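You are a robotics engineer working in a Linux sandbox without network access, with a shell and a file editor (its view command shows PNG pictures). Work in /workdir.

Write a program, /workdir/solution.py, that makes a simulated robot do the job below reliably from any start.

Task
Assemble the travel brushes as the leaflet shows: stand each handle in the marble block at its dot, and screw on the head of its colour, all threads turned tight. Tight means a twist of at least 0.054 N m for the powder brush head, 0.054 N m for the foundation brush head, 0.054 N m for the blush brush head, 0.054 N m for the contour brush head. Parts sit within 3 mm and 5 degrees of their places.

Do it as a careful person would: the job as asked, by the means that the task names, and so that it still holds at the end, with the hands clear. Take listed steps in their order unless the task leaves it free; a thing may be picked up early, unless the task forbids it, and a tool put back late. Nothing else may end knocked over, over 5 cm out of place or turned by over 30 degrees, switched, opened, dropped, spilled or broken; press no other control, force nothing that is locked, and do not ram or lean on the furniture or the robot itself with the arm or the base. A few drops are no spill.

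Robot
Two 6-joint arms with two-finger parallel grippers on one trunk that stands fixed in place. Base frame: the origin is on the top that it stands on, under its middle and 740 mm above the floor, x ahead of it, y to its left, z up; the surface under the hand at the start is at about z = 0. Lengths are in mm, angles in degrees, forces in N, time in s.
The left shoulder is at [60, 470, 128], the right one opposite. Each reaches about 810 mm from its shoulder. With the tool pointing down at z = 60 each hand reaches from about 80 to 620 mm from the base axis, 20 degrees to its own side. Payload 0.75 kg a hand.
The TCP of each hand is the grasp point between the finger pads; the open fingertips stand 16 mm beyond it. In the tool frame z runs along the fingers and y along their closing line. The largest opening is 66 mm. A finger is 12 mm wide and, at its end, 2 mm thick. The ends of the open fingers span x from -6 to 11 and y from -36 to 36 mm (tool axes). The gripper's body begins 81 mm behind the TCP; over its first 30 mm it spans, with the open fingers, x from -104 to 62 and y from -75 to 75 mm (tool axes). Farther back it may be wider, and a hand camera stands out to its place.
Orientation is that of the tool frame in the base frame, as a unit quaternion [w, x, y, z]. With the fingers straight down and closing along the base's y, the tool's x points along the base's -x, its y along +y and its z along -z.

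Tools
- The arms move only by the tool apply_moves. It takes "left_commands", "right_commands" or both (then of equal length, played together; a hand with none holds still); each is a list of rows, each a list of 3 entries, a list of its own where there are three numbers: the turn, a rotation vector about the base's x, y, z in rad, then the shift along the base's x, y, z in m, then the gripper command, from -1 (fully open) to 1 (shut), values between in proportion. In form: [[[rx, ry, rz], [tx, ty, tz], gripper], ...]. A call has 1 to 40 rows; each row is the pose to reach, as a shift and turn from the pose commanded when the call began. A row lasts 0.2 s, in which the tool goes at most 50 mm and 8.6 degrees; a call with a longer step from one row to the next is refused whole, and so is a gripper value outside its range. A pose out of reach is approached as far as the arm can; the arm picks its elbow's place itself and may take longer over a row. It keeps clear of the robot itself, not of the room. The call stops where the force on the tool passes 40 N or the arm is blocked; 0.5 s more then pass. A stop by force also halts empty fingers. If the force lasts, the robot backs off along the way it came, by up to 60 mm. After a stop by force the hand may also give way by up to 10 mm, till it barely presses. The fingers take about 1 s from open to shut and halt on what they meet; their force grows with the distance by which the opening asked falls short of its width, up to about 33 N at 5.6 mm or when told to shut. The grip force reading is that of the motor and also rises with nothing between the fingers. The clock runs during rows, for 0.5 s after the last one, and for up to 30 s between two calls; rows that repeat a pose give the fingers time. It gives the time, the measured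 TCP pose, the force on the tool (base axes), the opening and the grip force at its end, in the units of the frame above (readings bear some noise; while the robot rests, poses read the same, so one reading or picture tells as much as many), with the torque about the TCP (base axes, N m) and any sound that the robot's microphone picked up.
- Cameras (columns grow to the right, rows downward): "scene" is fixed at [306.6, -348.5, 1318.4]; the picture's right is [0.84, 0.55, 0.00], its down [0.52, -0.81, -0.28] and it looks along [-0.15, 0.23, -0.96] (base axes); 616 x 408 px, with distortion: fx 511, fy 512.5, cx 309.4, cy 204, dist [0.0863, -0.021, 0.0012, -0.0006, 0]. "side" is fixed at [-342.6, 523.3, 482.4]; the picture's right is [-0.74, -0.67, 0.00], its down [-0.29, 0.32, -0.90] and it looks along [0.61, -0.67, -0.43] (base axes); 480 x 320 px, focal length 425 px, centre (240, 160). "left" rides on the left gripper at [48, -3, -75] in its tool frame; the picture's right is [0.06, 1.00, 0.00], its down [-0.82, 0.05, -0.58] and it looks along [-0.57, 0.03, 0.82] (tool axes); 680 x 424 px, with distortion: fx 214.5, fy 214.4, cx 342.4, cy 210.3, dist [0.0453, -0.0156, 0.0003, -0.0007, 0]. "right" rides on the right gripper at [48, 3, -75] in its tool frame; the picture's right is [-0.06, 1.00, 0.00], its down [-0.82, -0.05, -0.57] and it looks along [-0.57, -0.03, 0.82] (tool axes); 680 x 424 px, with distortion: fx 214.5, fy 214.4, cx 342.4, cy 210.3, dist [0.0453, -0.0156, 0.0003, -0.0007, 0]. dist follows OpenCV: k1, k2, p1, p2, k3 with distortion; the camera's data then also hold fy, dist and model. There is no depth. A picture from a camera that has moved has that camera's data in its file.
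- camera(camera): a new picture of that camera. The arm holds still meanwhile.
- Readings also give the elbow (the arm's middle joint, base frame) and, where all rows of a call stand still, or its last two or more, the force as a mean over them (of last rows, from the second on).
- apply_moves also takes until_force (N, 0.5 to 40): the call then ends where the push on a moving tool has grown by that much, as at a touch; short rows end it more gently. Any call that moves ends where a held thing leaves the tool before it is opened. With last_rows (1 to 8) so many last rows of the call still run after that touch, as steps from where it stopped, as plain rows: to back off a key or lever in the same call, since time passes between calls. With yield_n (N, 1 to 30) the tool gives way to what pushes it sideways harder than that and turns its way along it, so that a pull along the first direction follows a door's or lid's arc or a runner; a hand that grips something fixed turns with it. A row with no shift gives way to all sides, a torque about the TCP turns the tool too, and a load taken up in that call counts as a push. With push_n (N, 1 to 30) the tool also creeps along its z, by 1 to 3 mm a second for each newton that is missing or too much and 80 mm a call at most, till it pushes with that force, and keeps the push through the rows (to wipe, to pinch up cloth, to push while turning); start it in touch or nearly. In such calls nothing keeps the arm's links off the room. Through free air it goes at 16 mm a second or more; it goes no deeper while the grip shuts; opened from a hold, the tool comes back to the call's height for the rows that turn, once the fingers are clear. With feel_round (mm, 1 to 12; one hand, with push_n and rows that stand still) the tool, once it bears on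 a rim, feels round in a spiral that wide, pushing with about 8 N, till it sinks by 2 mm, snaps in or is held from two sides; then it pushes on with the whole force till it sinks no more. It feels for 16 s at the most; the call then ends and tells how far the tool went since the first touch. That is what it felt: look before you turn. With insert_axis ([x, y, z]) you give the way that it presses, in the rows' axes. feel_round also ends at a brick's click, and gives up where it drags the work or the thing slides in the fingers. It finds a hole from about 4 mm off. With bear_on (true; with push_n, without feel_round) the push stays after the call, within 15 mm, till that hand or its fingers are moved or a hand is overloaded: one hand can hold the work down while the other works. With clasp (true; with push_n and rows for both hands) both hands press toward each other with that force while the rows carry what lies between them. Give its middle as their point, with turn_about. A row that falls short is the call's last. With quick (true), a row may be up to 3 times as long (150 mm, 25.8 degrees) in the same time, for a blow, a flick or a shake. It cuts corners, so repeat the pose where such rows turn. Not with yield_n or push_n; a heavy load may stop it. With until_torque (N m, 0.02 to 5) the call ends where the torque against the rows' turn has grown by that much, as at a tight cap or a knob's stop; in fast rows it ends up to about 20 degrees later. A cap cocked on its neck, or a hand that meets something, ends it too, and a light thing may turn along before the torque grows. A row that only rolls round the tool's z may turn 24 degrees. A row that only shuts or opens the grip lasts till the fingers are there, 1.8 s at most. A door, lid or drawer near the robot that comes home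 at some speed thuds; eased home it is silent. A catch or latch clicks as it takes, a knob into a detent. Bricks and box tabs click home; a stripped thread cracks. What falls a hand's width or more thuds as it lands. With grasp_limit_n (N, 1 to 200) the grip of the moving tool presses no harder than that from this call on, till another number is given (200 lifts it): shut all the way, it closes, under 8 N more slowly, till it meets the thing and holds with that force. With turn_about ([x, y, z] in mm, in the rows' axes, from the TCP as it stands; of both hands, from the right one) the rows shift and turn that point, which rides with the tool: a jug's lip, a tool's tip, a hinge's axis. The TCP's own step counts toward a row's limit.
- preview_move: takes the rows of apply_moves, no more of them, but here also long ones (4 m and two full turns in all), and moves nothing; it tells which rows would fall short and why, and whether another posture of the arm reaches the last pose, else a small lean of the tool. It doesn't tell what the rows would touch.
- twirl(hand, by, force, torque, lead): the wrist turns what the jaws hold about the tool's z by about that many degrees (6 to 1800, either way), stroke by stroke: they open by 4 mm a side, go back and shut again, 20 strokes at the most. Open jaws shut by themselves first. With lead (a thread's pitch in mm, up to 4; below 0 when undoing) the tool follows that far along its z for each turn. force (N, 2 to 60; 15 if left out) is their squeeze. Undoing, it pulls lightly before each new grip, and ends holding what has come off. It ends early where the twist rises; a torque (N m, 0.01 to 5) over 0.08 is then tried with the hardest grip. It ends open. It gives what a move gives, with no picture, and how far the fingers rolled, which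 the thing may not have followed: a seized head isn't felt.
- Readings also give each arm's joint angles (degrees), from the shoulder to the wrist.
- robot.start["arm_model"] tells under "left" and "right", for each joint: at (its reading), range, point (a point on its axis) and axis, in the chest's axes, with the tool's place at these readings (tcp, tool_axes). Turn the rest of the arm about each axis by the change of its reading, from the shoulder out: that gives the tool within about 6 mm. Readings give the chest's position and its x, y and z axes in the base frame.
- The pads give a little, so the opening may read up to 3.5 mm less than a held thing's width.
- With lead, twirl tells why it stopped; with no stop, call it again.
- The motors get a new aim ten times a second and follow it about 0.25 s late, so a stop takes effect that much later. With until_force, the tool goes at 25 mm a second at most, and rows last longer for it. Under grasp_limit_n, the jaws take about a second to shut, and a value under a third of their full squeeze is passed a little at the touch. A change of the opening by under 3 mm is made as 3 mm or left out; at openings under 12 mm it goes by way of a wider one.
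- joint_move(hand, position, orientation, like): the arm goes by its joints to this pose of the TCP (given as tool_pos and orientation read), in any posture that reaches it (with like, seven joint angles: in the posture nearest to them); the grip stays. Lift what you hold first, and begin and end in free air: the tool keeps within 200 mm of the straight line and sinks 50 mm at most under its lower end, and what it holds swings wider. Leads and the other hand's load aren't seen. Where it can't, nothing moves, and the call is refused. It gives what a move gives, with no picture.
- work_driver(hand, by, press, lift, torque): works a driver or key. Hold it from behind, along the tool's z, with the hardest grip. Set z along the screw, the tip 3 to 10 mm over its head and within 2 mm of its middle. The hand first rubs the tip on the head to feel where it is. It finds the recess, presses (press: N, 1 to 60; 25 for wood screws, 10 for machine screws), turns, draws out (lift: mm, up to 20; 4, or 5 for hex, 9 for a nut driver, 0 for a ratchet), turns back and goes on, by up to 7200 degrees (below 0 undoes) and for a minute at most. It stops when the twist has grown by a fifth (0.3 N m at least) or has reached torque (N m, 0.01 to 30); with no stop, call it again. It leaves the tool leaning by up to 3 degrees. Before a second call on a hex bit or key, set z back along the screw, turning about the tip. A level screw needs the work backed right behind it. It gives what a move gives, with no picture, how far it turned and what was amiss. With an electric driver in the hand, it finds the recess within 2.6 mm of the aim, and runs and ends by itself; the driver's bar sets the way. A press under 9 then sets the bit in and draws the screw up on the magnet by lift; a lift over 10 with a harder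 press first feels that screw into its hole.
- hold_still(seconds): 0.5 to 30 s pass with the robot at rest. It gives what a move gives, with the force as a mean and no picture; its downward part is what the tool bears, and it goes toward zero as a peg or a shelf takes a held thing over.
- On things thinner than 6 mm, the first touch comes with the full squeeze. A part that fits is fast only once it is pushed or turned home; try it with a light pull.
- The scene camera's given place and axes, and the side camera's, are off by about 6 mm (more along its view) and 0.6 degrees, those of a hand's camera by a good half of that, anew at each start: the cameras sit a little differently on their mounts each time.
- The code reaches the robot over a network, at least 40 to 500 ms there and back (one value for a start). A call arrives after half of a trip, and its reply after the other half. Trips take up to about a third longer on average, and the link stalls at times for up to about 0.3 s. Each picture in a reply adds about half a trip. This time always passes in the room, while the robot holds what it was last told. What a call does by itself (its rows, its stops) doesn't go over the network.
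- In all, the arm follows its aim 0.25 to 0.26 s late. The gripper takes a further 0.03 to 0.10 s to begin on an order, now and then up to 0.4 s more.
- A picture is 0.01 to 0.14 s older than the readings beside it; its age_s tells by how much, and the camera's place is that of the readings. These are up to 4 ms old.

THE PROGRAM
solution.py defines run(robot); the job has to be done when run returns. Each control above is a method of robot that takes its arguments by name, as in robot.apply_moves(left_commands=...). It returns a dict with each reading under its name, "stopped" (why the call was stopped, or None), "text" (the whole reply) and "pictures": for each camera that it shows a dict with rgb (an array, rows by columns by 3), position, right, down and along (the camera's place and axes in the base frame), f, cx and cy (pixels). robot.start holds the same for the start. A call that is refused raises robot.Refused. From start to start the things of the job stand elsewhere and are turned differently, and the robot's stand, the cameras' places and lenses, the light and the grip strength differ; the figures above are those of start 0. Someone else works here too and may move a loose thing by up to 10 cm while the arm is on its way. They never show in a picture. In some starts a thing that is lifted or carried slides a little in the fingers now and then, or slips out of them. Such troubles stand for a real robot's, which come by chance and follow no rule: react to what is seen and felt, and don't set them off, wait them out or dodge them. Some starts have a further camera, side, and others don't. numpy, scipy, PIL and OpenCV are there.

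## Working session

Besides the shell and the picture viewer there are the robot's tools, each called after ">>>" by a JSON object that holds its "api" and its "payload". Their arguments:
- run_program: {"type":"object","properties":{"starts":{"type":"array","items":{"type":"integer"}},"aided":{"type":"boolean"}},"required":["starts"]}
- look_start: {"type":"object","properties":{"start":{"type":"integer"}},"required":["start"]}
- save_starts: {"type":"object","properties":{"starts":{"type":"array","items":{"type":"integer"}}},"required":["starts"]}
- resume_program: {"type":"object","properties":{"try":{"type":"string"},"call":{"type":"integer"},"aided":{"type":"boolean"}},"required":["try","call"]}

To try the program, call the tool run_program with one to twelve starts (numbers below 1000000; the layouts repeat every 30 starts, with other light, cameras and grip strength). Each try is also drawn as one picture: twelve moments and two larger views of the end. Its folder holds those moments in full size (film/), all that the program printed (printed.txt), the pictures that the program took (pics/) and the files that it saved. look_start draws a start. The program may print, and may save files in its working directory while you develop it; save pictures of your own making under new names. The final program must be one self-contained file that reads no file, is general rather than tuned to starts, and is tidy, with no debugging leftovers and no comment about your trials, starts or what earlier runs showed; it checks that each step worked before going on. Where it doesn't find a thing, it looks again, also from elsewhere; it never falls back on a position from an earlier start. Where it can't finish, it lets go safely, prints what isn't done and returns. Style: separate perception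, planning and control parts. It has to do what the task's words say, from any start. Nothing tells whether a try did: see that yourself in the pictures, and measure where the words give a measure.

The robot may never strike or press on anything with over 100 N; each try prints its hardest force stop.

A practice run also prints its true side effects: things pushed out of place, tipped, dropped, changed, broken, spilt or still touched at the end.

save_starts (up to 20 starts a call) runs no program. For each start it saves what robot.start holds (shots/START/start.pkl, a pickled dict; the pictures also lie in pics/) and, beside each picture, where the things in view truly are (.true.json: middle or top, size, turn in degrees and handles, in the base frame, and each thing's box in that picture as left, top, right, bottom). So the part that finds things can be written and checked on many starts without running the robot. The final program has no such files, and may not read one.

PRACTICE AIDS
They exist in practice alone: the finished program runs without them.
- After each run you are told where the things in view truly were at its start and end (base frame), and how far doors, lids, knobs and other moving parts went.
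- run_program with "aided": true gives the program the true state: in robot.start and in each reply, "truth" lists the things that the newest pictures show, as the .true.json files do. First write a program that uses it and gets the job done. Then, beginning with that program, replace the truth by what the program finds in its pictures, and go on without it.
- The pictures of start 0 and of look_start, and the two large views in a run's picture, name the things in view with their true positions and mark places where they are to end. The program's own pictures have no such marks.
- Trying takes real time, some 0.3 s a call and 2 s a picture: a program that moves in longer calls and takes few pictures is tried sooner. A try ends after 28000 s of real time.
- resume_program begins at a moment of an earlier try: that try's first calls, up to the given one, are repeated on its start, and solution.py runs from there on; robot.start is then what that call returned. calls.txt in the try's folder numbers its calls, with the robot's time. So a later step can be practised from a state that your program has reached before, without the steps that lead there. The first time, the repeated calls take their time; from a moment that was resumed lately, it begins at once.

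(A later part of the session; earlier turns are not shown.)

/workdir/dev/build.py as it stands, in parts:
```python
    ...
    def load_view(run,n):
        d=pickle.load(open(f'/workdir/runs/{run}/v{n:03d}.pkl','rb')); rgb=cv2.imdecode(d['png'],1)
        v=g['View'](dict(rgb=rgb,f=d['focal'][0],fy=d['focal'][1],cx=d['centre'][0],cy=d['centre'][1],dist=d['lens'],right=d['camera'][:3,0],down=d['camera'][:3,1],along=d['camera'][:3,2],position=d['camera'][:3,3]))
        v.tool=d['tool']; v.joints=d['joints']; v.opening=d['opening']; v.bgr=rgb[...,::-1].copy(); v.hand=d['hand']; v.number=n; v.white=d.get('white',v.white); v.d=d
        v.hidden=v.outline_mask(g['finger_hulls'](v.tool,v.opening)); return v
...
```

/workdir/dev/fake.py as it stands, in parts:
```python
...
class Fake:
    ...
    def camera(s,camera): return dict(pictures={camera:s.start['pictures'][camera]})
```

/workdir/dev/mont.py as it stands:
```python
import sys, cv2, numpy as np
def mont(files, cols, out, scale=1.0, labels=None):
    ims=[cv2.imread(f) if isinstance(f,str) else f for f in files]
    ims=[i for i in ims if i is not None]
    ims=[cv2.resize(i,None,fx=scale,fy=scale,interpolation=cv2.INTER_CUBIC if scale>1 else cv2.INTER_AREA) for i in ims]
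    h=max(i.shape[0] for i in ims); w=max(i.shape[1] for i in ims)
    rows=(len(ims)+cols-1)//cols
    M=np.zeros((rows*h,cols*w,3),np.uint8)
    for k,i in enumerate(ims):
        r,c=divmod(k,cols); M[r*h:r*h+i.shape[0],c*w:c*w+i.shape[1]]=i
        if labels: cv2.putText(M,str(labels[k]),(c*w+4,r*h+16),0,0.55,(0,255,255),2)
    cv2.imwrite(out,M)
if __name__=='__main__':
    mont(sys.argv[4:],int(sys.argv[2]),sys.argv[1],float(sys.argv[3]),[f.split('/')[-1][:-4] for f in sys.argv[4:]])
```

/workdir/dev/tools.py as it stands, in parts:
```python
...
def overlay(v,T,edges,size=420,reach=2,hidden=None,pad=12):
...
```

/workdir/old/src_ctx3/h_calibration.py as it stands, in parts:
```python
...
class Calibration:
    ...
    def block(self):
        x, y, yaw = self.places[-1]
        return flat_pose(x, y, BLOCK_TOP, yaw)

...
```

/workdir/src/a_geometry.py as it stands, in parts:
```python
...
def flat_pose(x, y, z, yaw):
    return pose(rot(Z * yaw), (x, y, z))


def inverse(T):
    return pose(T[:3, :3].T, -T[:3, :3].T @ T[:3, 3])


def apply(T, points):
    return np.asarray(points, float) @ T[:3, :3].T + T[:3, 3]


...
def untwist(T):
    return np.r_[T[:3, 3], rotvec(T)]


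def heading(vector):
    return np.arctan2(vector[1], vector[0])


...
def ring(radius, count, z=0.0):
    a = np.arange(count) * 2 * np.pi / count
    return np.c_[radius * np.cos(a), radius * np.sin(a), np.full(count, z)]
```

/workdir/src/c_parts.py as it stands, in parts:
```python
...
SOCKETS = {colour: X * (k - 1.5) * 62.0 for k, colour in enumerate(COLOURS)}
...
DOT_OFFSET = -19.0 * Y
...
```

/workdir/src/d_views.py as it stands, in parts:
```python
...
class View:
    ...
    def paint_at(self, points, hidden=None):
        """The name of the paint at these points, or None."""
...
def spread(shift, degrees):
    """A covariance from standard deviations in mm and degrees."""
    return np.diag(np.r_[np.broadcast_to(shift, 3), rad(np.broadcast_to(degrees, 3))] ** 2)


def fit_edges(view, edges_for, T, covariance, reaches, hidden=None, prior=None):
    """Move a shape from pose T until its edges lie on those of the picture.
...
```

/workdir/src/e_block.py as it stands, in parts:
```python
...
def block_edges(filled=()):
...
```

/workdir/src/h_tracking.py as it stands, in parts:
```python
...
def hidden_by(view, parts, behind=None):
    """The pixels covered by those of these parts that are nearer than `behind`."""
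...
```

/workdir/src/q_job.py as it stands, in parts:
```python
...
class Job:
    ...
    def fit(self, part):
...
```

```bash
cd /workdir && cat src/d_views.py
```

```text
# ======================================================================================
# Perception: pictures, and fitting a shape's edges to them
# ======================================================================================

LINEAR_LIGHT = ((np.arange(256) / 255.0) ** 2.2).astype(np.float32)


def given_camera_pose(picture):
    axes = np.array([picture["right"], picture["down"], picture["along"]], float).T
    return pose(nearest_rotation(axes), picture["position"])


def sample(image, pixels):
    flat = np.asarray(pixels, np.float32).reshape(-1, 2)
    grid = np.pad(flat, ((0, 512 - len(flat) % 512), (0, 0))).reshape(-1, 512, 2)
    values = cv2.remap(image, grid, None, cv2.INTER_LINEAR, borderMode=cv2.BORDER_REPLICATE)
    return values.reshape((-1,) + image.shape[2:])[:len(flat)].reshape(pixels.shape[:-1] + image.shape[2:])


def ramp(value, zero, one):
    return np.clip((value - zero) / (one - zero), 0, 1)


class View:
    """One picture with its lens, its camera's pose, and a mask of what is hidden in it."""

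    def __init__(self, picture):
        self.light = LINEAR_LIGHT[np.asarray(picture["rgb"], np.uint8)]
        self.focal = np.array([picture["f"], picture.get("fy", picture["f"])], float)
        self.centre = np.array([picture["cx"], picture["cy"]], float)
        self.lens = np.array(picture.get("dist", np.zeros(5)), float)
        self.camera = given_camera_pose(picture)
        self.hidden = np.zeros(self.light.shape[:2], np.uint8)
        self.white = np.ones(3)
        self.joints = None
        self.tool = None

    @cached_property
    def tones(self):
        """For each pixel, how much redder and bluer than white it is, and how much darker than its surroundings."""
        level = np.log(cv2.GaussianBlur(self.light, (0, 0), 0.6) / np.float32(self.white) + 0.004) / 2.2
        bright = level.max(-1)
        shade = bright - cv2.blur(cv2.dilate(cv2.medianBlur(bright, 5), np.ones((61, 61))), (41, 41))
        return np.dstack([level[..., 0] - level[..., 1], level[..., 2] - level[..., 1], shade])

    @cached_property
    def likeness(self):
        """Maps from 0 to 1 of how much each pixel looks like each paint, like copper, and like bristles."""
        red, blue, shade = np.moveaxis(self.tones, -1, 0)
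        bluish = blue - 0.6 * red
        black = ramp(shade, -0.8, -1.15) * ramp(np.abs(red - 0.07), 0.22, 0.12) * ramp(np.abs(blue + 0.05), 0.21, 0.11)
        return {"pink": ramp(red, 0.13, 0.26) * ramp(blue, -0.08, 0.04) * ramp(bluish, 0.04, -0.03),
                "purple": ramp(red, 0.04, 0.17) * ramp(blue, 0.08, 0.22) * ramp(bluish, -0.05, 0.05),
                "teal": ramp(red, -0.07, -0.2) * ramp(blue - red, 0.0, 0.12),
                "black": cv2.morphologyEx(black, cv2.MORPH_CLOSE, np.ones((9, 9))),
                "copper": ramp(red, 0.1, 0.22) * ramp(blue, -0.03, -0.12) * ramp(shade, -1.3, -0.9),
                "dark": ramp(shade, -0.35, -0.7)}

    def paint_at(self, points, hidden=None):
        """The name of the paint at these points, or None."""
        pixels = self.project(points)
        shown = self.shows(pixels, hidden)
        if shown.mean() < 0.7:
            return None
        red, blue, shade = np.median(sample(self.tones, pixels)[shown], axis=0)
        if red < -0.08:
            return "teal"
        if blue > 0.09 and blue - 0.6 * red > -0.02:
            return "purple"
        if red > 0.26 and blue > -0.1:
            return "pink"
        return "black" if shade < -0.7 and blue > -0.25 else None

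    def project(self, points):
        local = apply(inverse(self.camera), points)
        depth = np.maximum(local[..., 2], 1.0)
        x, y = local[..., 0] / depth, local[..., 1] / depth
        r2 = np.minimum(x * x + y * y, 4.0)
        k1, k2, p1, p2, k3 = self.lens
        gain = 1 + r2 * (k1 + r2 * (k2 + r2 * k3))
        u = x * gain + 2 * p1 * x * y + p2 * (r2 + 2 * x * x)
        v = y * gain + 2 * p2 * x * y + p1 * (r2 + 2 * y * y)
        return np.clip(np.stack([u, v], -1) * self.focal + self.centre, -5000, 5000)

    def on_level(self, pixels, z):
        """Where the rays through these pixels meet the level z."""
        matrix = np.array([[self.focal[0], 0, self.centre[0]], [0, self.focal[1], self.centre[1]], [0, 0, 1]])
        flat = cv2.undistortPoints(np.asarray(pixels, float).reshape(-1, 1, 2), matrix, self.lens)[:, 0]
        rays = np.c_[flat, np.ones(len(flat))] @ self.camera[:3, :3].T
        return self.camera[:3, 3] + rays * ((z - self.camera[2, 3]) / np.minimum(rays[:, 2], -1e-3))[:, None]

    def outline_mask(self, hulls, margin=3):
        """The pixels that these convex bodies cover."""
        mask = np.zeros_like(self.hidden)
        for points in hulls:
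            points = points[apply(inverse(self.camera), points)[:, 2] > 3]
            if len(points) >= 3:
                cv2.fillConvexPoly(mask, cv2.convexHull(np.round(self.project(points)).astype(np.int32)), 1)
        return cv2.dilate(mask, np.ones((2 * margin + 1, 2 * margin + 1), np.uint8))

    def shows(self, pixels, hidden=None):
        hidden = self.hidden if hidden is None else hidden | self.hidden
        height, width = hidden.shape
        u, v = np.moveaxis(np.round(pixels).astype(int), -1, 0)
        inside = (u > 2) & (u < width - 3) & (v > 2) & (v < height - 3)
        return inside & (hidden[np.clip(v, 0, height - 1), np.clip(u, 0, width - 1)] == 0)

    def plan_view(self, xs, ys, z):
        """The picture laid out on a level grid, and where it is valid."""
        points = np.stack([*np.meshgrid(xs, ys), np.full((len(ys), len(xs)), float(z))], -1)
        pixels = self.project(points)
        valid = self.shows(pixels) & (apply(inverse(self.camera), points)[..., 2] > 10)
        return sample(cv2.GaussianBlur(self.light, (0, 0), 0.6), pixels), valid


class Edges:
    """Points on a shape's edges. Along `outward` the light in `channel` rises; with no channel, it changes."""

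    def __init__(self):
        self.points, self.along, self.outward, self.channel = (np.zeros((0, 3)) for _ in range(4))

    def add(self, points, along, outward, channel):
        points = np.atleast_2d(points)
        for name, value in (("points", points), ("along", along), ("outward", outward), ("channel", channel)):
            setattr(self, name, np.vstack([getattr(self, name), np.broadcast_to(value, points.shape)]))

    def line(self, a, b, count, outward, channel, inset=0.12):
        t = np.linspace(inset, 1 - inset, count)[:, None]
        self.add(a * (1 - t) + b * t, unit(b - a), outward, channel)


def locate_edges(view, T, edges, reach, hidden=None):
    """Search across each expected edge. Gives the pixels, the normals, and which are in sight and found."""
    pixels = view.project(apply(T, edges.points))
    along = unit(view.project(apply(T, edges.points + 0.2 * edges.along)) - pixels)
    normals = np.c_[-along[:, 1], along[:, 0]]
    outward = view.project(apply(T, edges.points + 0.2 * edges.outward)) - pixels
    normals *= np.where((outward * normals).sum(1) < 0, -1, 1)[:, None]
    steps = np.arange(-reach - 2.5, reach + 2.6, 0.5)
    across = pixels[:, None] + normals[:, None] * steps[None, :, None]
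    profile = sum(sample(view.light, across + along[:, None] * k) for k in (-1, 0, 1)) / 3
    profile = cv2.GaussianBlur(profile, (0, 1), 1.2, sigmaY=1e-3)
    gradient = np.gradient(profile, axis=1) * 2
    signed = edges.channel.any(1)[:, None]
    slope = np.where(signed, np.einsum("nsc,nc->ns", gradient, edges.channel), np.abs(gradient).mean(-1))
    contrast = slope / (np.einsum("nsc,nc->ns", profile, np.where(signed, np.abs(edges.channel), GREY)) + 0.02)
    peak = np.zeros(slope.shape, bool)
    peak[:, 4:-4] = (slope[:, 4:-4] >= slope[:, 3:-5]) & (slope[:, 4:-4] >= slope[:, 5:-3])
    merit = np.where(peak, np.minimum(contrast, 0.5) * np.exp(-0.5 * (steps / reach) ** 2), -1)
    rows, best = np.arange(len(pixels)), np.clip(merit.argmax(1), 1, len(steps) - 2)
    a, b, c = (slope[rows, best + k] for k in (-1, 0, 1))
    offset = steps[best] + 0.5 * np.clip(0.5 * (a - c) / np.minimum(a - 2 * b + c, -1e-9), -1, 1)
    found_at = pixels + normals * offset[:, None]
    in_sight = view.shows(pixels, hidden) & (apply(inverse(view.camera) @ T, edges.points)[:, 2] > 10)
    found = in_sight & peak[rows, best] & (contrast[rows, best] > 0.035) & view.shows(found_at, hidden)
    return found_at, normals, in_sight, found


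class Fit:
    """A shape's fitted pose. The covariance is that of a twist in the shape's own frame."""

    def __init__(self, T, covariance, in_sight, matched):
        self.pose, self.covariance = T, covariance
        self.in_sight, self.matched = in_sight, matched
        self.share = matched / max(in_sight, 1)


def spread(shift, degrees):
    """A covariance from standard deviations in mm and degrees."""
    return np.diag(np.r_[np.broadcast_to(shift, 3), rad(np.broadcast_to(degrees, 3))] ** 2)


def fit_edges(view, edges_for, T, covariance, reaches, hidden=None, prior=None):
    """Move a shape from pose T until its edges lie on those of the picture.

    `edges_for` gives the shape's edges for an eye in the shape's frame. The covariance tells how far
    the shape may be from the prior pose, which is T unless given.
    """
    prior = T if prior is None else prior
    information = np.linalg.inv(covariance)
    nudges = [twist(step) for step in np.diag([0.1, 0.1, 0.1, 0.001, 0.001, 0.001])]
    for reach in reaches:
        edges = edges_for(apply(inverse(T), view.camera[:3, 3]))
        target, normals, in_sight, found = locate_edges(view, T, edges, reach, hidden)

        def misses(candidate):
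            return ((view.project(apply(candidate, edges.points)) - target) * normals).sum(1)

        for scale in (reach / 2, reach / 4, max(reach / 6, 0.3)):
            miss = misses(T)
            J = np.array([misses(T @ nudge) - miss for nudge in nudges]).T / [0.1, 0.1, 0.1, 0.001, 0.001, 0.001]
            weights = found / (1 + (miss / scale) ** 2) / max(scale, 0.6) ** 2
            normal_matrix = J.T @ (J * weights[:, None]) + information
            pull = J.T @ (weights * miss) + information @ untwist(inverse(prior) @ T)
            T = T @ twist(-np.linalg.solve(normal_matrix, pull))
    matched = found & (np.abs(misses(T)) < 0.7)
    return Fit(T, np.linalg.inv(normal_matrix), int(in_sight.sum()), int(matched.sum()))


def finger_hulls(tool, opening):
    return [apply(tool, finger_points(hull, opening, side)) for hull in FINGER_HULLS for side in (-1, 1)]


def fit_fingers(view, tool, opening):
    """The tool's pose as its camera sees it, from the outline of the fingers."""
    edges = Edges()
    for side in (-1, 1):
        a, b, c, d = finger_points(FINGER_OUTLINE, opening, side)
        edges.line(a, b, 16, X, GREY, 0.07)
        edges.line(b, c, 6, -side * Y, GREY, 0.25)
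        edges.line(c, d, 16, -side * Y, GREY, 0.07)
    doubt = spread(3.0, 0.4)
    fits = [fit_edges(view, lambda eye: edges, tool, doubt, reaches)
            for reaches in ((24, 12, 6, 3, 2), (10, 5, 3, 2))]
    return max(fits, key=lambda fit: fit.matched)
```

```bash
cd /workdir/dev && grep -n "def load_view" -A14 build.py; cat > t_blk.py <<'E'
from tools import *
def parts_of(v):
    out=[]
    for k,c,P,D,ip in v.d['parts']:
        p=(Handle if k=='Handle' else Head)(c); p.pose,p.doubt,p.in_place=P,D,ip; out.append(p)
    return out
if __name__=='__main__':
    ims=[];lab=[]
    for run,n in [('023_start20',67),('023_start20',98),('023_start20',116),('023_start21',71),('023_start3',46),('023_start21',52)]:
        v=load_view(run,n); parts=parts_of(v); block=v.d['block']; slack=7.0
        filled=[p.colour for p in parts if p.in_place]; hidden=hidden_by(v,parts)
        level=flat_pose(*block[:3,3],heading(block[:3,0]))
        reach=v.focal[0]*slack/np.linalg.norm(block[:3,3]-v.camera[:3,3])
        reaches=[r for r in (24,16,10,6) if r<2.5*reach]+[4,3,2,2]
        edges=block_edges(filled); fit=fit_edges(v,lambda e:edges,level,spread(slack,[1,1,2]),reaches,hidden)
        dot=np.vstack([ring(1.5,4),ring(3.5,8)])+DOT_OFFSET
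        print(run,n,fit.in_sight,fit.matched,untwist(inverse(block)@fit.pose)*[1,1,1,57,57,57],{c:v.paint_at(apply(fit.pose,s+dot),hidden) for c,s in SOCKETS.items()})
        im=v.bgr.copy(); im[(hidden>0)]=im[hidden>0]//2+60
        v.bgr=im
        ims.append(overlay(v,fit.pose,edges,420,2,hidden)); lab.append(n)
    mont(ims,3,'/workdir/view/m.png',1,lab)
E
python3 t_blk.py
```

```text
11:    def load_view(run,n):
12-        d=pickle.load(open(f'/workdir/runs/{run}/v{n:03d}.pkl','rb')); rgb=cv2.imdecode(d['png'],1)
13-        v=g['View'](dict(rgb=rgb,f=d['focal'][0],fy=d['focal'][1],cx=d['centre'][0],cy=d['centre'][1],dist=d['lens'],right=d['camera'][:3,0],down=d['camera'][:3,1],along=d['camera'][:3,2],position=d['camera'][:3,3]))
14-        v.tool=d['tool']; v.joints=d['joints']; v.opening=d['opening']; v.bgr=rgb[...,::-1].copy(); v.hand=d['hand']; v.number=n; v.white=d.get('white',v.white); v.d=d
15-        v.hidden=v.outline_mask(g['finger_hulls'](v.tool,v.opening)); return v
16-    g['load_view']=load_view
17-    return g
18-if __name__=='__main__':
19-    import base64,zlib
20-    a=sys.argv[1:]; s=source([x for x in a if x.endswith('.py')],'final' in a)
21-    for x in a:
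22-        if x.endswith('.pkl'): s+='\nSAVED=%r\n'%base64.b64encode(zlib.compress(open(x,'rb').read()))
23-    open('/workdir/solution.py','w').write(s)
023_start20 67 42 37 [-0.06  1.88 -2.24  0.5   0.01 -0.24] {'pink': None, 'teal': None, 'black': None, 'purple': None}
023_start20 98 82 66 [-0.39  1.45  1.46 -0.74  0.01  0.12] {'pink': 'purple', 'teal': 'teal', 'black': None, 'purple': None}
023_start20 116 43 35 [-0.13  1.29 -2.2   1.05 -0.29 -0.54] {'pink': None, 'teal': None, 'black': None, 'purple': None}
023_start21 71 89 41 [ 0.47 -0.8  -0.29  0.58  0.14  0.74] {'pink': 'pink', 'teal': 'teal', 'black': 'black', 'purple': 'purple'}
023_start3 46 105 16 [-2.57 -3.51  5.52  1.28 -0.05  0.87] {'pink': None, 'teal': None, 'black': None, 'purple': None}
023_start21 52 108 88 [ 0.22  0.93 -0.29 -0.   -0.01 -0.04] {'pink': 'pink', 'teal': 'teal', 'black': 'black', 'purple': 'purple'}
```

View /workdir/view/m.png

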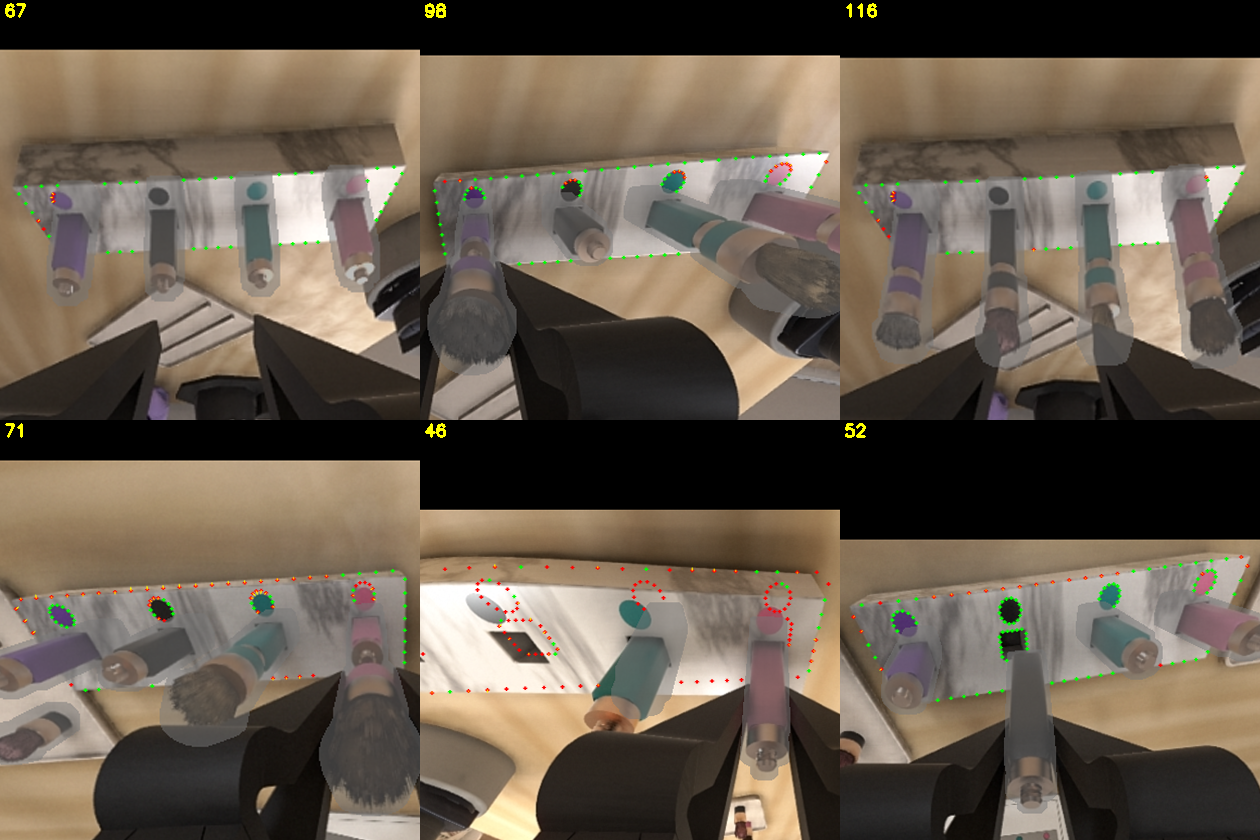

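```bash
cd /workdir && cat src/f_parts.py; cat dev/exp9.py dev/x_common.py
```

```text
# ======================================================================================
# Perception: handles and heads
# ======================================================================================

ANY_CHANGE = np.zeros(3)
PAINT_EDGE = {"pink": np.array([-0.55, 1, 0]), "teal": np.array([1, -0.55, 0]), "black": GREY,
              "purple": np.array([0, 1, -0.55])}


class Outline:
    """The outline of a convex body from an eye, as evenly spaced points."""

    def __init__(self, body, eye, spacing):
        self.eye = eye
        self.frame = turn_onto(unit(body.mean(0) - eye), Z)
        self.distance = np.linalg.norm(body.mean(0) - eye)
        corners = body[cv2.convexHull(self.flatten(body), returnPoints=False).ravel()]
        self.polygon = self.flatten(corners)
        sides = np.roll(corners, -1, 0) - corners
        lengths = np.linalg.norm(np.roll(self.polygon, -1, 0) - self.polygon, axis=1)
        starts = np.cumsum(lengths) - lengths
        marks = np.arange(spacing / 2, lengths.sum(), spacing)
        side = np.searchsorted(starts, marks) - 1
        self.points = corners[side] + sides[side] * ((marks - starts[side]) / lengths[side])[:, None]
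        self.along = unit(sides[side])
        self.outward = unit(np.cross(self.along, self.points - eye))

    def flatten(self, points):
        local = (points - self.eye) @ self.frame.T
        return (self.distance * local[:, :2] / np.maximum(local[:, 2:], 1.0)).astype(np.float32)

    def depth_inside(self, points):
        """How many mm within the outline these points appear."""
        flat, sides = self.flatten(points), unit(np.roll(self.polygon, -1, 0) - self.polygon)
        offsets = flat[:, None] - self.polygon
        return (sides[:, 0] * offsets[..., 1] - sides[:, 1] * offsets[..., 0]).min(1)

    def add_to(self, edges, chosen, channel, sign=1):
        edges.add(self.points[chosen], self.along[chosen], sign * self.outward[chosen], channel)


def stack_edges(edges, lower, upper, joint, lower_channel, upper_channel, rest=()):
    """The outline of one body on another, and the border between them at the height `joint`."""
    def clear(outline, others):
        return np.all([other.depth_inside(outline.points) < -0.3 for other in others] or [True], axis=0)

    lower.add_to(edges, clear(lower, [upper, *rest]), lower_channel)
    upper.add_to(edges, clear(upper, [lower, *rest]), upper_channel)
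    front, back, sign = (upper, lower, -1) if upper.eye[2] > joint else (lower, upper, 1)
    border = (back.depth_inside(front.points) > 0.3) & (np.abs(front.points[:, 2] - joint) < 0.5)
    front.add_to(edges, border & clear(front, rest), ANY_CHANGE, sign)


def add_near_rim(edges, eye, radius, height):
    """The near rim of a round top face, if the eye looks down on it."""
    if unit(eye - Z * height)[2] > 0.4:
        rim = ring(1.0, int(4 * radius))
        rim = rim[rim @ unit(eye * [1, 1, 0]) > 0.45]
        edges.add(rim * radius + Z * height, np.cross(Z, rim), rim, ANY_CHANGE)


def handle_edges(colour, eye):
    body, collar, stud = Outline(BODY, eye, 2.0), Outline(COLLAR, eye, 1.5), Outline(STUD, eye, 1.5)
    edges = Edges()
    stack_edges(edges, body, collar, HANDLE_BODY, PAINT_EDGE[colour], ANY_CHANGE, [stud])
    stud.add_to(edges, stud.points[:, 2] > COLLAR_TOP + 0.5, ANY_CHANGE)
    add_near_rim(edges, eye, COLLAR_RADIUS, COLLAR_TOP)
    mirroring = np.abs(unit(edges.points - eye)[:, 2]) > 0.8
    edges.channel[mirroring] = ANY_CHANGE
    return edges


def head_edges(colour, eye):
    band, ferrule = Outline(BAND, eye, 1.5), Outline(FERRULE, eye, 1.5)
    edges = Edges()
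    stack_edges(edges, band, ferrule, BAND_TOP, PAINT_EDGE[colour], ANY_CHANGE, [Outline(BRISTLES[colour], eye, 9.0)])
    add_near_rim(edges, eye, FERRULE_RADIUS, FERRULE_TOP)
    return edges


def part_edges(part):
    return lambda eye: (handle_edges if isinstance(part, Handle) else head_edges)(part.colour, eye)


def resemblance(view, part, feet, axes, hidden=None):
    """For each of many poses, from 0 to 1, how much the colours there are those of the part."""
    toward = view.camera[:3, 3] - (feet + axes * part.paint[1] / 2)
    toward = unit(toward - axes * (toward * axes).sum(1)[:, None])
    across = np.cross(axes, toward)
    r = part.radius

    def mean(kind, spots, unseen):
        s, u, w = np.array(spots, float).T[:, None, :, None]
        pixels = view.project(feet[:, None] + s * axes[:, None] + u * toward[:, None] + w * across[:, None])
        return np.where(view.shows(pixels, hidden), sample(view.likeness[kind], pixels), unseen).mean(1)

    def surface(span, count, inset):
        return [(s, r * 0.95, w) for s in np.linspace(span[0] + inset, span[1] - inset, count)
                for w in (-r / 2.5, 0, r / 2.5)]

    count = 8 if isinstance(part, Handle) else 2
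    flanks = [(s, r / 2, w) for s in np.linspace(3, part.paint[1] - 3, count) for w in (-r - 7, r + 7)]
    beyond = [(-9, r, w) for w in (-4, 0, 4)]
    paint = mean(part.colour, surface(part.paint, count, 3.5), 0.3)
    metal = np.minimum(1.5 * mean("copper", surface(part.metal, 2, 3.0), 0.2), 1)
    alone = (1 - mean(part.colour, flanks, 0.2)) * (1 - mean(part.colour, beyond, 0.2))
    if isinstance(part, Handle):
        return paint * alone * (0.3 + 0.7 * metal) * (1 - mean(part.colour, surface((72, 84), 2, 2.0), 0.2))
    bristles = mean("dark", [(s, 4, w) for s in (34, 39) for w in (-3, 3)], 0.4)
    return paint * alone * (0.15 + 0.85 * metal) * (0.3 + 0.7 * bristles)


def paint_seen(view, part, T, hidden=None):
    """The name of the paint on a part in this pose, or None."""
    toward = unit(apply(inverse(T), view.camera[:3, 3]) * [1, 1, 0])
    points = [Z * height + (0.9 * toward + aside * np.cross(Z, toward)) * part.radius
              for height in np.linspace(3, part.paint[1] - 3, 8) for aside in np.linspace(-0.6, 0.6, 7)]
    return view.paint_at(apply(T, points), hidden)


def part_pose(foot, axis):
    """Upright, or lying with x upward."""
    return pose(np.eye(3) if axis[2] > 0.7 else np.c_[Z, np.cross(axis, Z), axis], foot)


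def resting_doubt(part, T, shift):
    """How far a part that rests on something may be from this pose."""
    if T[2, 2] > 0.7:
        return spread([shift, shift, 3.0], [0.5, 0.5, 25.0 if part.square else 0.01])
    return spread([4.0, shift, shift], [6.0, 1.5 if part.square else 5.0, 0.5 if part.square else 0.01])


class Sighting:
    """A part's pose fitted to a picture, and how well the picture agrees with it."""

    def __init__(self, view, part, guess, covariance, reaches, hidden=None, prior=None):
        fit = fit_edges(view, part_edges(part), guess, covariance, reaches, hidden, prior)
        self.pose, self.covariance = fit.pose, fit.covariance
        self.colours = resemblance(view, part, fit.pose[None, :3, 3], fit.pose[None, :3, 2], hidden)[0]
        self.edges = fit.matched / max(fit.in_sight, 25)
        self.merit = self.colours * self.edges


def search_resting(view, part, standing, allowed, hidden):
    """The best sighting of a part that stands, or else lies, at an allowed place in the picture; or None."""
    likely = (view.likeness[part.colour] > 0.5) & (view.hidden == 0) & (hidden == 0)
    inner = cv2.distanceTransform(likely.astype(np.uint8), cv2.DIST_L2, 3)
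    ridge = (inner > 0) & (inner < 30) & (inner >= 0.85 * cv2.dilate(inner, np.ones((5, 5))))
    pixels = np.argwhere(ridge)[:, ::-1]
    if len(pixels) == 0:
        return None
    middle = part.paint[1] / 2
    feet, axes = [], []
    for height in part.standing_heights if standing else part.lying_heights:
        spots = view.on_level(pixels, height + (middle if standing else part.radius * 0.8))
        rays = spots - view.camera[:3, 3]
        near = (np.linalg.norm(rays, axis=1) < 420) & (unit(rays)[:, 2] < -0.45)
        spots = spots[near & allowed(spots * [1, 1, 0] + Z * height)]
        spots = spots[np.unique(np.round(spots / (1.5 if standing else 3.0)), axis=0, return_index=True)[1]]
        spots = spots[::len(spots) // 1200 + 1]
        toward = unit((view.camera[:3, 3] - spots) * [1, 1, 0])
        for axis in [Z] if standing else ring(1.0, 72):
            offset = toward * part.radius if standing else Z * part.radius * 0.8
            feet.append(spots - offset - axis * middle)
            axes.append(np.tile(axis, (len(spots), 1)))
    feet, axes = np.vstack(feet), np.vstack(axes)
    if len(feet) == 0:
        return None
    scores = resemblance(view, part, feet, axes, hidden)
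    sightings = []
    for _ in range(10):
        best = scores.argmax()
        if scores[best] < 0.25:
            break
        guess = part_pose(feet[best], axes[best])
        for turn in rad([0, 30, -30]) if standing and part.square else [0.0]:
            start = guess @ pose(rot(Z * turn))
            sightings.append(Sighting(view, part, start, resting_doubt(part, guess, 4.0), (6, 4, 3, 2, 2), hidden))
        if sightings[-1].merit > 0.75:
            break
        scores[(np.linalg.norm((feet - feet[best])[:, :2], axis=1) < 8) & (axes @ axes[best] > np.cos(rad(8)))] = 0
    sightings = [sighting for sighting in sightings if sighting.edges > 0.58 and sighting.colours > 0.3
                 and paint_seen(view, part, sighting.pose, hidden) == part.colour]
    return max(sightings, key=lambda sighting: sighting.merit * sighting.edges, default=None)


def search_part(view, part, allowed, hidden):
    """The best sighting of a part anywhere in the picture, or None. The way that it is packed counts as likelier."""
    usual, other = (search_resting(view, part, standing, allowed, hidden)
                    for standing in (part.packed_standing, not part.packed_standing))
    if other is None or other.merit < 0.4:
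        return usual
    return usual if usual is not None and usual.edges + 0.05 > other.edges else other
_caught,_enter=is_caught,enter_stud; _seen=set()
def enter_stud(arm,plan):
    if arm.held.colour in('teal','purple') and arm.held.colour not in _seen:
        _seen.add(arm.held.colour); note('DELIBERATE MISS'); old=plan.handle.pose
        plan.handle.pose=shifted(old,rot(Z*plan.yaw)@X*(5.5 if arm.held.colour=='teal' else -5.5)); _enter(arm,plan); plan.miss=old
    else: _enter(arm,plan)
def is_caught(arm,plan):
    T=truths(arm.robot.camera(camera=arm.hand)); z=T[true_name(arm.held)]['foot_top_z'][0]-T[true_name(plan.handle)]['foot_top_z'][0] if true_name(plan.handle) in T else T[true_name(arm.held)]['foot_top_z'][0]-8
    if getattr(plan,'miss',None) is not None: plan.handle.pose=plan.miss; plan.miss=None
    mine=_caught(arm,plan); note('CAUGHT? mine',mine,'true',z<83.6,z); return z<83.6
def run1(robot): Job(Counting(robot)).run()
def true_pose(p,t):
    c=np.array(t['centre'])
    if isinstance(p,Handle):
        h=rot(Z*rad(t['yaw']+90))@X; return part_pose(c-h*42.5,h)
    return part_pose(np.r_[c[:2],4.],Z)
def from_truth(job,kind=Part):
    T=truths(job.robot.start)
    for p in job.table.parts:
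        if isinstance(p,kind) and p.pose is None:
            p.pose=true_pose(p,T[true_name(p)]); p.doubt=resting_doubt(p,p.pose,2.0)
def run(robot):
    try: run1(robot)
    except Exception:
        import traceback; note(traceback.format_exc())
```

```bash
cd /workdir && for s in 20 21 3; do echo "== $s"; awk '/CHECKPOINT handle_black/{f=1} f' runs/023_start$s/log.txt | grep "enter stud\|swayed\|CAUGHT\|DELIB\| sway \|TRUE" | sed 's/np.float64//g; s/the //; s/\.0,/,/g' | cut -c1-150 | head -75; done | grep -v "TRUE.*head" | head -120
```

```text
== 20
462  DELIBERATE MISS
469  enter stud [0.52 1.96 5.35] [0.37 2.44 0.36] [-0.36 -4.   -1.85] [-0.13 -0.41 -2.43] [-3.6, -17.9, -1.3]
471   sway [((-0.3), 0.44), ((-0.4), 0.45), ((0.3), 0.39), ((0.5), 0.56), ((2.1), 0.26)]
471  swayed [-1.74  1.96  1.41] 0.48
471  TRUE teal handle [179, -40, 51.0] -164.0 0 [8, 93.0]
473   sway [((-2.0), 0.39), ((0.2), 0.58), ((0.3), 0.58), ((0.4), 0.58), ((2.5), 0.34)]
473  swayed [ 1.15 -1.85  0.79] 0.17
473  TRUE teal handle [179, -40, 51.0] -164.0 0 [8, 93.0]
473  CAUGHT? mine False true False 85.0
482  enter stud [0.65 2.11 4.84] [ 1.03  2.59 -0.32] [ 1.13 -3.68 -4.79] [-0.07 -0.09 -5.82] [-5.1, -17.6, -3.6]
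484   sway [((-2.8), 0.3), ((-0.5), 0.47), ((0.0), 0.41), ((1.3), 0.36), ((1.8), 0.36)]
484  swayed [-3.    0.81 -4.36] -0.54
484  TRUE teal handle [179, -40, 52.0] -164.0 1 [9, 95.0]
486   sway [((-1.5), 0.61), ((-1.1), 0.57), ((-0.6), 0.48), ((1.1), 0.38), ((2.5), 0.41)]
486  swayed [-0.54 -0.68 -2.65] -1.49
486  TRUE teal handle [180, -39, 54.0] -164.0 1 [11, 96.0]
486  CAUGHT? mine False true True 82.0
585  TRUE teal handle [179, -39, 51.0] -165.0 0 [8, 93.0]
613  enter stud [-0.11  2.49  5.18] [2.2 2.7 0.1] [ 1.36 -4.56 -1.32] [ 0.29 -0.34 -2.72] [-2.1, -15.8, -0.8]
615   sway [((-0.6), 0.67), ((-1.0), 0.69), ((-0.4), 0.63), ((-0.3), 0.64), ((2.0), 0.41)]
615  swayed [-1.51  2.57 -0.03] -1.03
615  TRUE pink handle [120, -56, 51.0] -164.0 0 [8, 93.0]
617   sway [((-0.4), 0.7), ((-0.4), 0.69), ((-0.3), 0.62), ((-0.1), 0.64), ((2.5), 0.33)]
617  swayed [-0.7  -0.93  0.85] -0.42
617  TRUE pink handle [120, -56, 51.0] -164.0 0 [8, 93.0]
617  CAUGHT? mine False true False 85.0
628  enter stud [-0.41  2.7   4.92] [ 0.82  2.2  -0.19] [-0.61 -3.57 -2.01] [ 0.02  0.06 -2.95] [-2, -15.9, -2.7]
629   sway [((-2.9), 0.38), ((0.3), 0.59), ((0.4), 0.54), ((0.4), 0.56), ((2.8), 0.35)]
629  swayed [-0.93  1.91  1.18] 0.27
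629  TRUE pink handle [119, -56, 51.0] -164.0 0 [8, 93.0]
631   sway [((-2.8), 0.36), ((0.3), 0.63), ((0.3), 0.63), ((0.5), 0.61), ((2.7), 0.21)]
631  swayed [ 0.04 -2.09  0.91] 0.26
631  TRUE pink handle [119, -56, 51.0] -164.0 0 [8, 93.0]
631  CAUGHT? mine False true False 85.0
644  enter stud [0.69 2.52 5.3 ] [0.51 2.67 0.04] [-0.31 -4.14 -3.44] [-0.73 -1.61 -6.27] [-1.3, -16.3, -4.1]
645   sway [((-2.6), 0.38), ((-0.0), 0.48), ((0.6), 0.58), ((0.8), 0.62), ((1.0), 0.61)]
645  swayed [ 0.01  0.56 -4.15] 0.8
645  TRUE pink handle [119, -56, 53.0] -164.0 0 [10, 95.0]
647   sway [((-1.2), 0.57), ((-1.0), 0.64), ((-0.7), 0.67), ((-0.4), 0.65), ((1.7), 0.46)]
647  swayed [ 0.22 -0.57 -2.47] -0.68
647  TRUE pink handle [120, -56, 54.0] -164.0 1 [11, 97.0]
647  CAUGHT? mine False true True 82.0
722  TRUE pink handle [120, -56, 51.0] -166.0 0 [8, 93.0]
758  DELIBERATE MISS
765  enter stud [0.09 1.67 3.76] [0.51 1.36 0.03] [ 1.38 -4.23 -1.  ] [ 0.18  0.57 -1.99] [-10.2, -20.4, -2.9]
767   sway [((-2.0), 0.68), ((-1.5), 0.61), ((-0.6), 0.53), ((-0.1), 0.49), ((3.0), 0.38)]
767  swayed [-1.88  2.02  4.08] -2.04
767  TRUE purple handle [298, -5, 51.0] -164.0 0 [8, 93.0]
769   sway [((-1.7), 0.63), ((-1.1), 0.59), ((-0.2), 0.53), ((-0.1), 0.51), ((4.5), 0.31)]
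769  swayed [-0.6  -2.55  2.56] -1.66
769  TRUE purple handle [298, -5, 51.0] -164.0 0 [8, 93.0]
769  CAUGHT? mine False true False 85.0
780  enter stud [0.26 2.02 4.1 ] [0.71 1.24 0.15] [-0.07 -3.67 -1.45] [-0.83  1.47 -4.77] [-10.9, -22.7, -5.8]
782   sway [((-0.9), 0.41), ((-0.0), 0.48), ((0.6), 0.39), ((1.0), 0.46), ((1.3), 0.39)]
782  swayed [-3.8   0.92 -2.32] -0.0
782  TRUE purple handle [298, -6, 53.0] -164.0 2 [10, 96.0]
784   sway [((-2.2), 0.54), ((-1.5), 0.65), ((-1.0), 0.55), ((-0.8), 0.55), ((2.7), 0.28)]
784  swayed [-0.63 -0.67  0.08] -1.48
784  TRUE purple handle [299, -4, 55.0] -164.0 1 [13, 98.0]
== 21
450  DELIBERATE MISS
461  enter stud [0.44 1.69 5.75] [ 2.19  2.37 -0.74] [ 1.83 -3.86 -1.5 ] [ 1.31  0.42 -2.35] [-5.3, -18.1, -1.8]
464   sway [((-4.2), 0.32), ((-0.5), 0.44), ((-0.1), 0.45), ((0.2), 0.48), ((3.3), 0.32)]
464  swayed [-0.23  1.88  1.27] 0.24
464  TRUE teal handle [230, -17, 51.0] 88.0 0 [8, 93.0]
468   sway [((-3.9), 0.46), ((-1.0), 0.39), ((0.5), 0.51), ((0.7), 0.62), ((0.8), 0.68)]
468  swayed [ 0.46 -2.71  1.6 ] 0.84
468  TRUE teal handle [230, -17, 51.0] 88.0 0 [8, 93.0]
468  CAUGHT? mine False true False 85.0
483  enter stud [-0.35  2.31  5.58] [ 0.61  1.59 -0.32] [ 1.14 -4.36 -3.97] [ 0.13  0.   -5.02] [-5.8, -16.9, -5.4]
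486   sway [((-3.7), 0.21), ((0.1), 0.44), ((0.5), 0.37), ((1.0), 0.5), ((1.6), 0.48)]
486  swayed [-1.41  1.39 -2.46] 0.95
486  TRUE teal handle [230, -17, 54.0] 88.0 1 [11, 97.0]
489   sway [((-1.7), 0.32), ((-1.4), 0.5), ((-1.0), 0.32), ((-0.6), 0.38), ((2.6), 0.28)]
489  swayed [-0.46 -1.   -1.3 ] -1.38
489  TRUE teal handle [231, -16, 55.0] 88.0 1 [12, 97.0]
489  CAUGHT? mine False true True 82.0
579  TRUE teal handle [230, -16, 51.0] 85.0 0 [8, 93.0]
638  enter stud [0.61 3.22 4.86] [-1.14  2.03 -1.04] [ 0.85 -4.82 -2.94] [ 0.91  0.08 -5.9 ] [-7.1, -25.8, -5.6]
640   sway [((-3.8), 0.3), ((0.7), 0.67), ((0.9), 0.67), ((1.1), 0.7), ((1.3), 0.74)]
640  swayed [-0.06  0.96 -4.08] 1.27
640  TRUE pink handle [232, 45, 53.0] 88.0 1 [11, 96.0]
644   sway [((-1.9), 0.51), ((-1.7), 0.5), ((-1.6), 0.5), ((0.9), 0.14), ((3.5), 0.2)]
644  swayed [ 1.53 -1.27 -1.49] -1.89
644  TRUE pink handle [233, 46, 55.0] 88.0 1 [13, 98.0]
644  CAUGHT? mine True true True 82.0
766  TRUE pink handle [232, 46, 51.0] 85.0 0 [8, 93.0]
799  DELIBERATE MISS
809  enter stud [-0.04  2.62  5.15] [ 0.39  0.86 -1.22] [ 1.29 -3.63 -1.67] [ 0.62 -1.68 -2.18] [-4.7, -12.5, 3.2]
812   sway [((-4.5), 0.34), ((-0.0), 0.7), ((0.3), 0.59), ((0.5), 0.56), ((1.2), 0.47)]
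812  swayed [0.1  2.48 0.29] -0.01
812  TRUE purple handle [226, -140, 51.0] 88.0 0 [8, 93.0]
815   sway [((-3.2), 0.34), ((0.5), 0.62), ((0.8), 0.59), ((1.1), 0.68), ((1.5), 0.67)]
815  swayed [-0.02 -2.1   0.36] 1.09
815  TRUE purple handle [226, -140, 51.0] 88.0 0 [8, 93.0]
815  CAUGHT? mine False true False 84.0
830  enter stud [-0.03  2.65  5.13] [ 0.48  1.77 -2.25] [ 0.67 -4.28 -3.93] [ 0.2  -0.47 -5.82] [-5.3, -12.2, -3.1]
833   sway [((-2.1), 0.24), ((0.9), 0.48), ((1.2), 0.44), ((1.3), 0.56), ((2.0), 0.64)]
833  swayed [-1.88  0.9  -3.46] 1.97
833  TRUE purple handle [226, -141, 53.0] 88.0 1 [10, 96.0]
836   sway [((-1.6), 0.56), ((-1.1), 0.6), ((-0.9), 0.64), ((-0.5), 0.56), ((3.3), 0.2)]
836  swayed [-1.02 -0.71 -4.15] -0.93
836  TRUE purple handle [227, -140, 52.0] 88.0 1 [9, 94.0]
836  CAUGHT? mine True true True 82.0
920  TRUE purple handle [227, -140, 51.0] 86.0 0 [8, 93.0]
965  enter stud [0.06 0.93 6.05] [0.71 0.8  0.25] [ 0.71 -3.68 -3.69] [ 0.34 -0.19 -5.3 ] [-3.9, -14.4, -3.6]
968   sway [((-4.2), 0.32), ((0.4), 0.44), ((0.7), 0.33), ((1.0), 0.52), ((1.7), 0.46)]
968  swayed [-0.66  0.94 -3.12] 0.98
968  TRUE black handle [228, -79, 53.0] 88.0 1 [11, 96.0]
971   sway [((-1.5), 0.36), ((-1.3), 0.45), ((-1.1), 0.48), ((2.5), 0.25), ((3.7), 0.27)]
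971  swayed [ 0.46 -1.18 -1.61] -1.12
971  TRUE black handle [229, -77, 54.0] 88.0 1 [12, 97.0]
971  CAUGHT? mine False true True 82.0
1061  TRUE black handle [229, -78, 51.0] 86.0 0 [8, 93.0]
== 3
1842  DELIBERATE MISS
1850  enter stud [-0.2   1.83  4.65] [-1.37  2.71 -1.35] [-1.32 -2.95 -2.14] [-2.72  0.52 -2.76] [10.4, 11.6, 6.3]
1852   sway [((-2.4), 0.26), ((-0.1), 0.51), ((0.1), 0.49), ((0.4), 0.41), ((0.7), 0.39)]
1852  swayed [-1.01  3.24  0.68] -0.1
```

```bash
cd /workdir
for s in 20 21; do echo "== $s"; awk '/CHECKPOINT handle_black/{f=1} f' runs/023_start$s/log.txt | grep "stroke\|resisting\|STOPPED\|placing\|in place" | sed 's/np.float64//g; s/the //; s/\.0,/,/g; s/the commanded pose.*//' | cut -c1-130; done; tail -30 runs/023_start21/printed.txt | cut -c1-200
```

```text
== 20
456  placing right teal head 90.0
504  stroke [-160.    160.18  320.18] 0.04 [ 0.45  0.29 23.29] 18.9
515  stroke [-160.    159.67  639.86] 0.02 [ 0.18 -0.91 23.  ] 18.9
528  stroke [-160.    159.6   959.46] -0.03 [-0.26 -1.01 22.37] 18.9
540  STOPPED right stopped in row 11 (right hand): torque grew by the amount asked; 
541  stroke [-160.    -22.38 1097.08] -0.02 [ 0.79 -0.6  23.33] 19.2
557  resisting [0.06 0.05 0.1 ]
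566  STOPPED right stopped in row 7 (right hand): held thing left the tool; 
567  stroke [-160.    -68.72 1188.36] 0.02 [ 8.88 -3.4  23.98] 1.2
584  resisting [0.09 0.11 0.08]
598  placing right pink head 90.0
663  stroke [-160.    159.61  319.61] -0.01 [ 0.08 -0.38 23.05] 18.5
678  stroke [-160.    159.6   639.21] 0.01 [-0.1  -0.72 24.02] 18.7
694  stroke [-160.    159.8   959.01] 0.04 [ 0.13 -0.58 22.58] 18.9
703  STOPPED right stopped in row 10 (right hand): torque grew by the amount asked; 
704  stroke [-160.    -26.81 1092.2 ] -0.02 [ 0.03 -0.99 23.54] 19.0
721  resisting [0.15 0.08 0.12]
738  placing right purple head 90.0
743  TROUBLE block is not where it was ['succeeds', 'fit', 'set_head', 'begin_placing', 'see_block']
752  placing right purple head 90.0
802  stroke [-160.    159.67  319.67] 0.02 [ 0.45  0.2  21.19] 18.9
813  stroke [-160.    159.58  639.26] 0.07 [ 0.68 -0.79 20.95] 18.7
828  stroke [-160.    159.59  958.85] 0.01 [ 0.58 -1.32 22.15] 18.9
839  STOPPED right stopped in row 10 (right hand): torque grew by the amount asked; 
840  stroke [-160.    -24.69 1094.16] 0.0 [ 0.72 -0.98 24.04] 19.1
858  resisting [0.09 0.16 0.12]
875  placing right black head 90.0
904  stroke [-160.    159.59  319.59] 0.04 [ 0.38 -0.21 22.97] 19.0
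919  stroke [-160.    159.48  639.07] 0.04 [ 0.65 -0.39 23.76] 19.1
932  stroke [-160.    159.29  958.36] 0.07 [ 0.25 -0.84 25.06] 19.0
943  STOPPED right stopped in row 10 (right hand): torque grew by the amount asked; 
944  stroke [-160.    -30.51 1087.84] 0.0 [ 1.85 -2.12 21.18] 18.9
961  resisting [0.14 0.   0.17]
== 21
440  placing right teal head 90.0
509  stroke [-160.    159.49  319.49] 0.07 [ 0.35 -0.3  23.69] 18.5
528  stroke [-160.    159.61  639.1 ] 0.06 [-0.35 -0.43 22.24] 18.5
544  stroke [-160.    159.57  958.67] 0.05 [-0.12  0.2  23.1 ] 18.9
556  STOPPED right stopped in row 10 (right hand): torque grew by the amount asked; 
557  stroke [-160.    -32.42 1086.26] -0.04 [-0.32  0.14 23.4 ] 19.0
577  resisting [0.16 0.11 0.23]
597  placing right pink head 90.0
603  TROUBLE block is not where it was ['succeeds', 'fit', 'set_head', 'begin_placing', 'see_block']
615  placing right pink head 90.0
662  STOPPED right stopped in row 7 (right hand): torque grew by the amount asked; 
663  stroke [-160.    -71.12   88.88] 0.01 [ 0.34 -0.35 10.1 ] 16.9
686  resisting [0.   0.01 0.02]
702  stroke [-160.    159.57  408.45] 0.03 [ 0.06  0.37 24.26] 18.8
718  stroke [-160.    159.3   727.76] 0.03 [ 0.16 -0.14 22.49] 18.8
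734  stroke [-160.    159.38 1047.13] 0.15 [-0.39 -0.16 21.66] 18.9
743  STOPPED right stopped in row 3 (right hand): torque grew by the amount asked; 
744  stroke [-160.   -140.76 1104.43] -0.04 [-0.31  0.09 21.63] 18.8
764  resisting [0.12 0.08 0.07]
790  placing right purple head 90.0
854  stroke [-160.    159.45  319.45] 0.07 [ 0.24 -0.11 22.17] 18.3
870  stroke [-160.    159.21  638.67] 0.07 [ 0.43 -0.15 21.91] 18.5
885  stroke [-160.    159.79  958.46] 0.07 [ 0.33 -0.12 21.89] 18.8
897  STOPPED right stopped in row 10 (right hand): torque grew by the amount asked; 
898  stroke [-160.    -28.5  1089.96] 0.0 [-0.18 -0.58 21.76] 18.8
918  resisting [0.17 0.11 0.1 ]
943  placing right black head 90.0
990  stroke [-160.    159.31  319.31] 0.01 [ 0.08 -0.22 23.47] 18.5
1008  stroke [-160.    159.59  638.9 ] 0.02 [-0.43  0.05 24.05] 18.8
1026  stroke [-160.    159.69  958.59] -0.01 [-0.55  0.22 22.15] 18.8
1038  STOPPED right stopped in row 10 (right hand): torque grew by the amount asked; 
1039  stroke [-160.    -27.29 1091.29] -0.02 [-0.35 -0.12 23.04] 19.0
1059  resisting [0.07 0.03 0.17]
Trouble: the block is not where it was.
Trouble: the block is not where it was.
Trouble: the block is not where it was.
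All four brushes are assembled.
```

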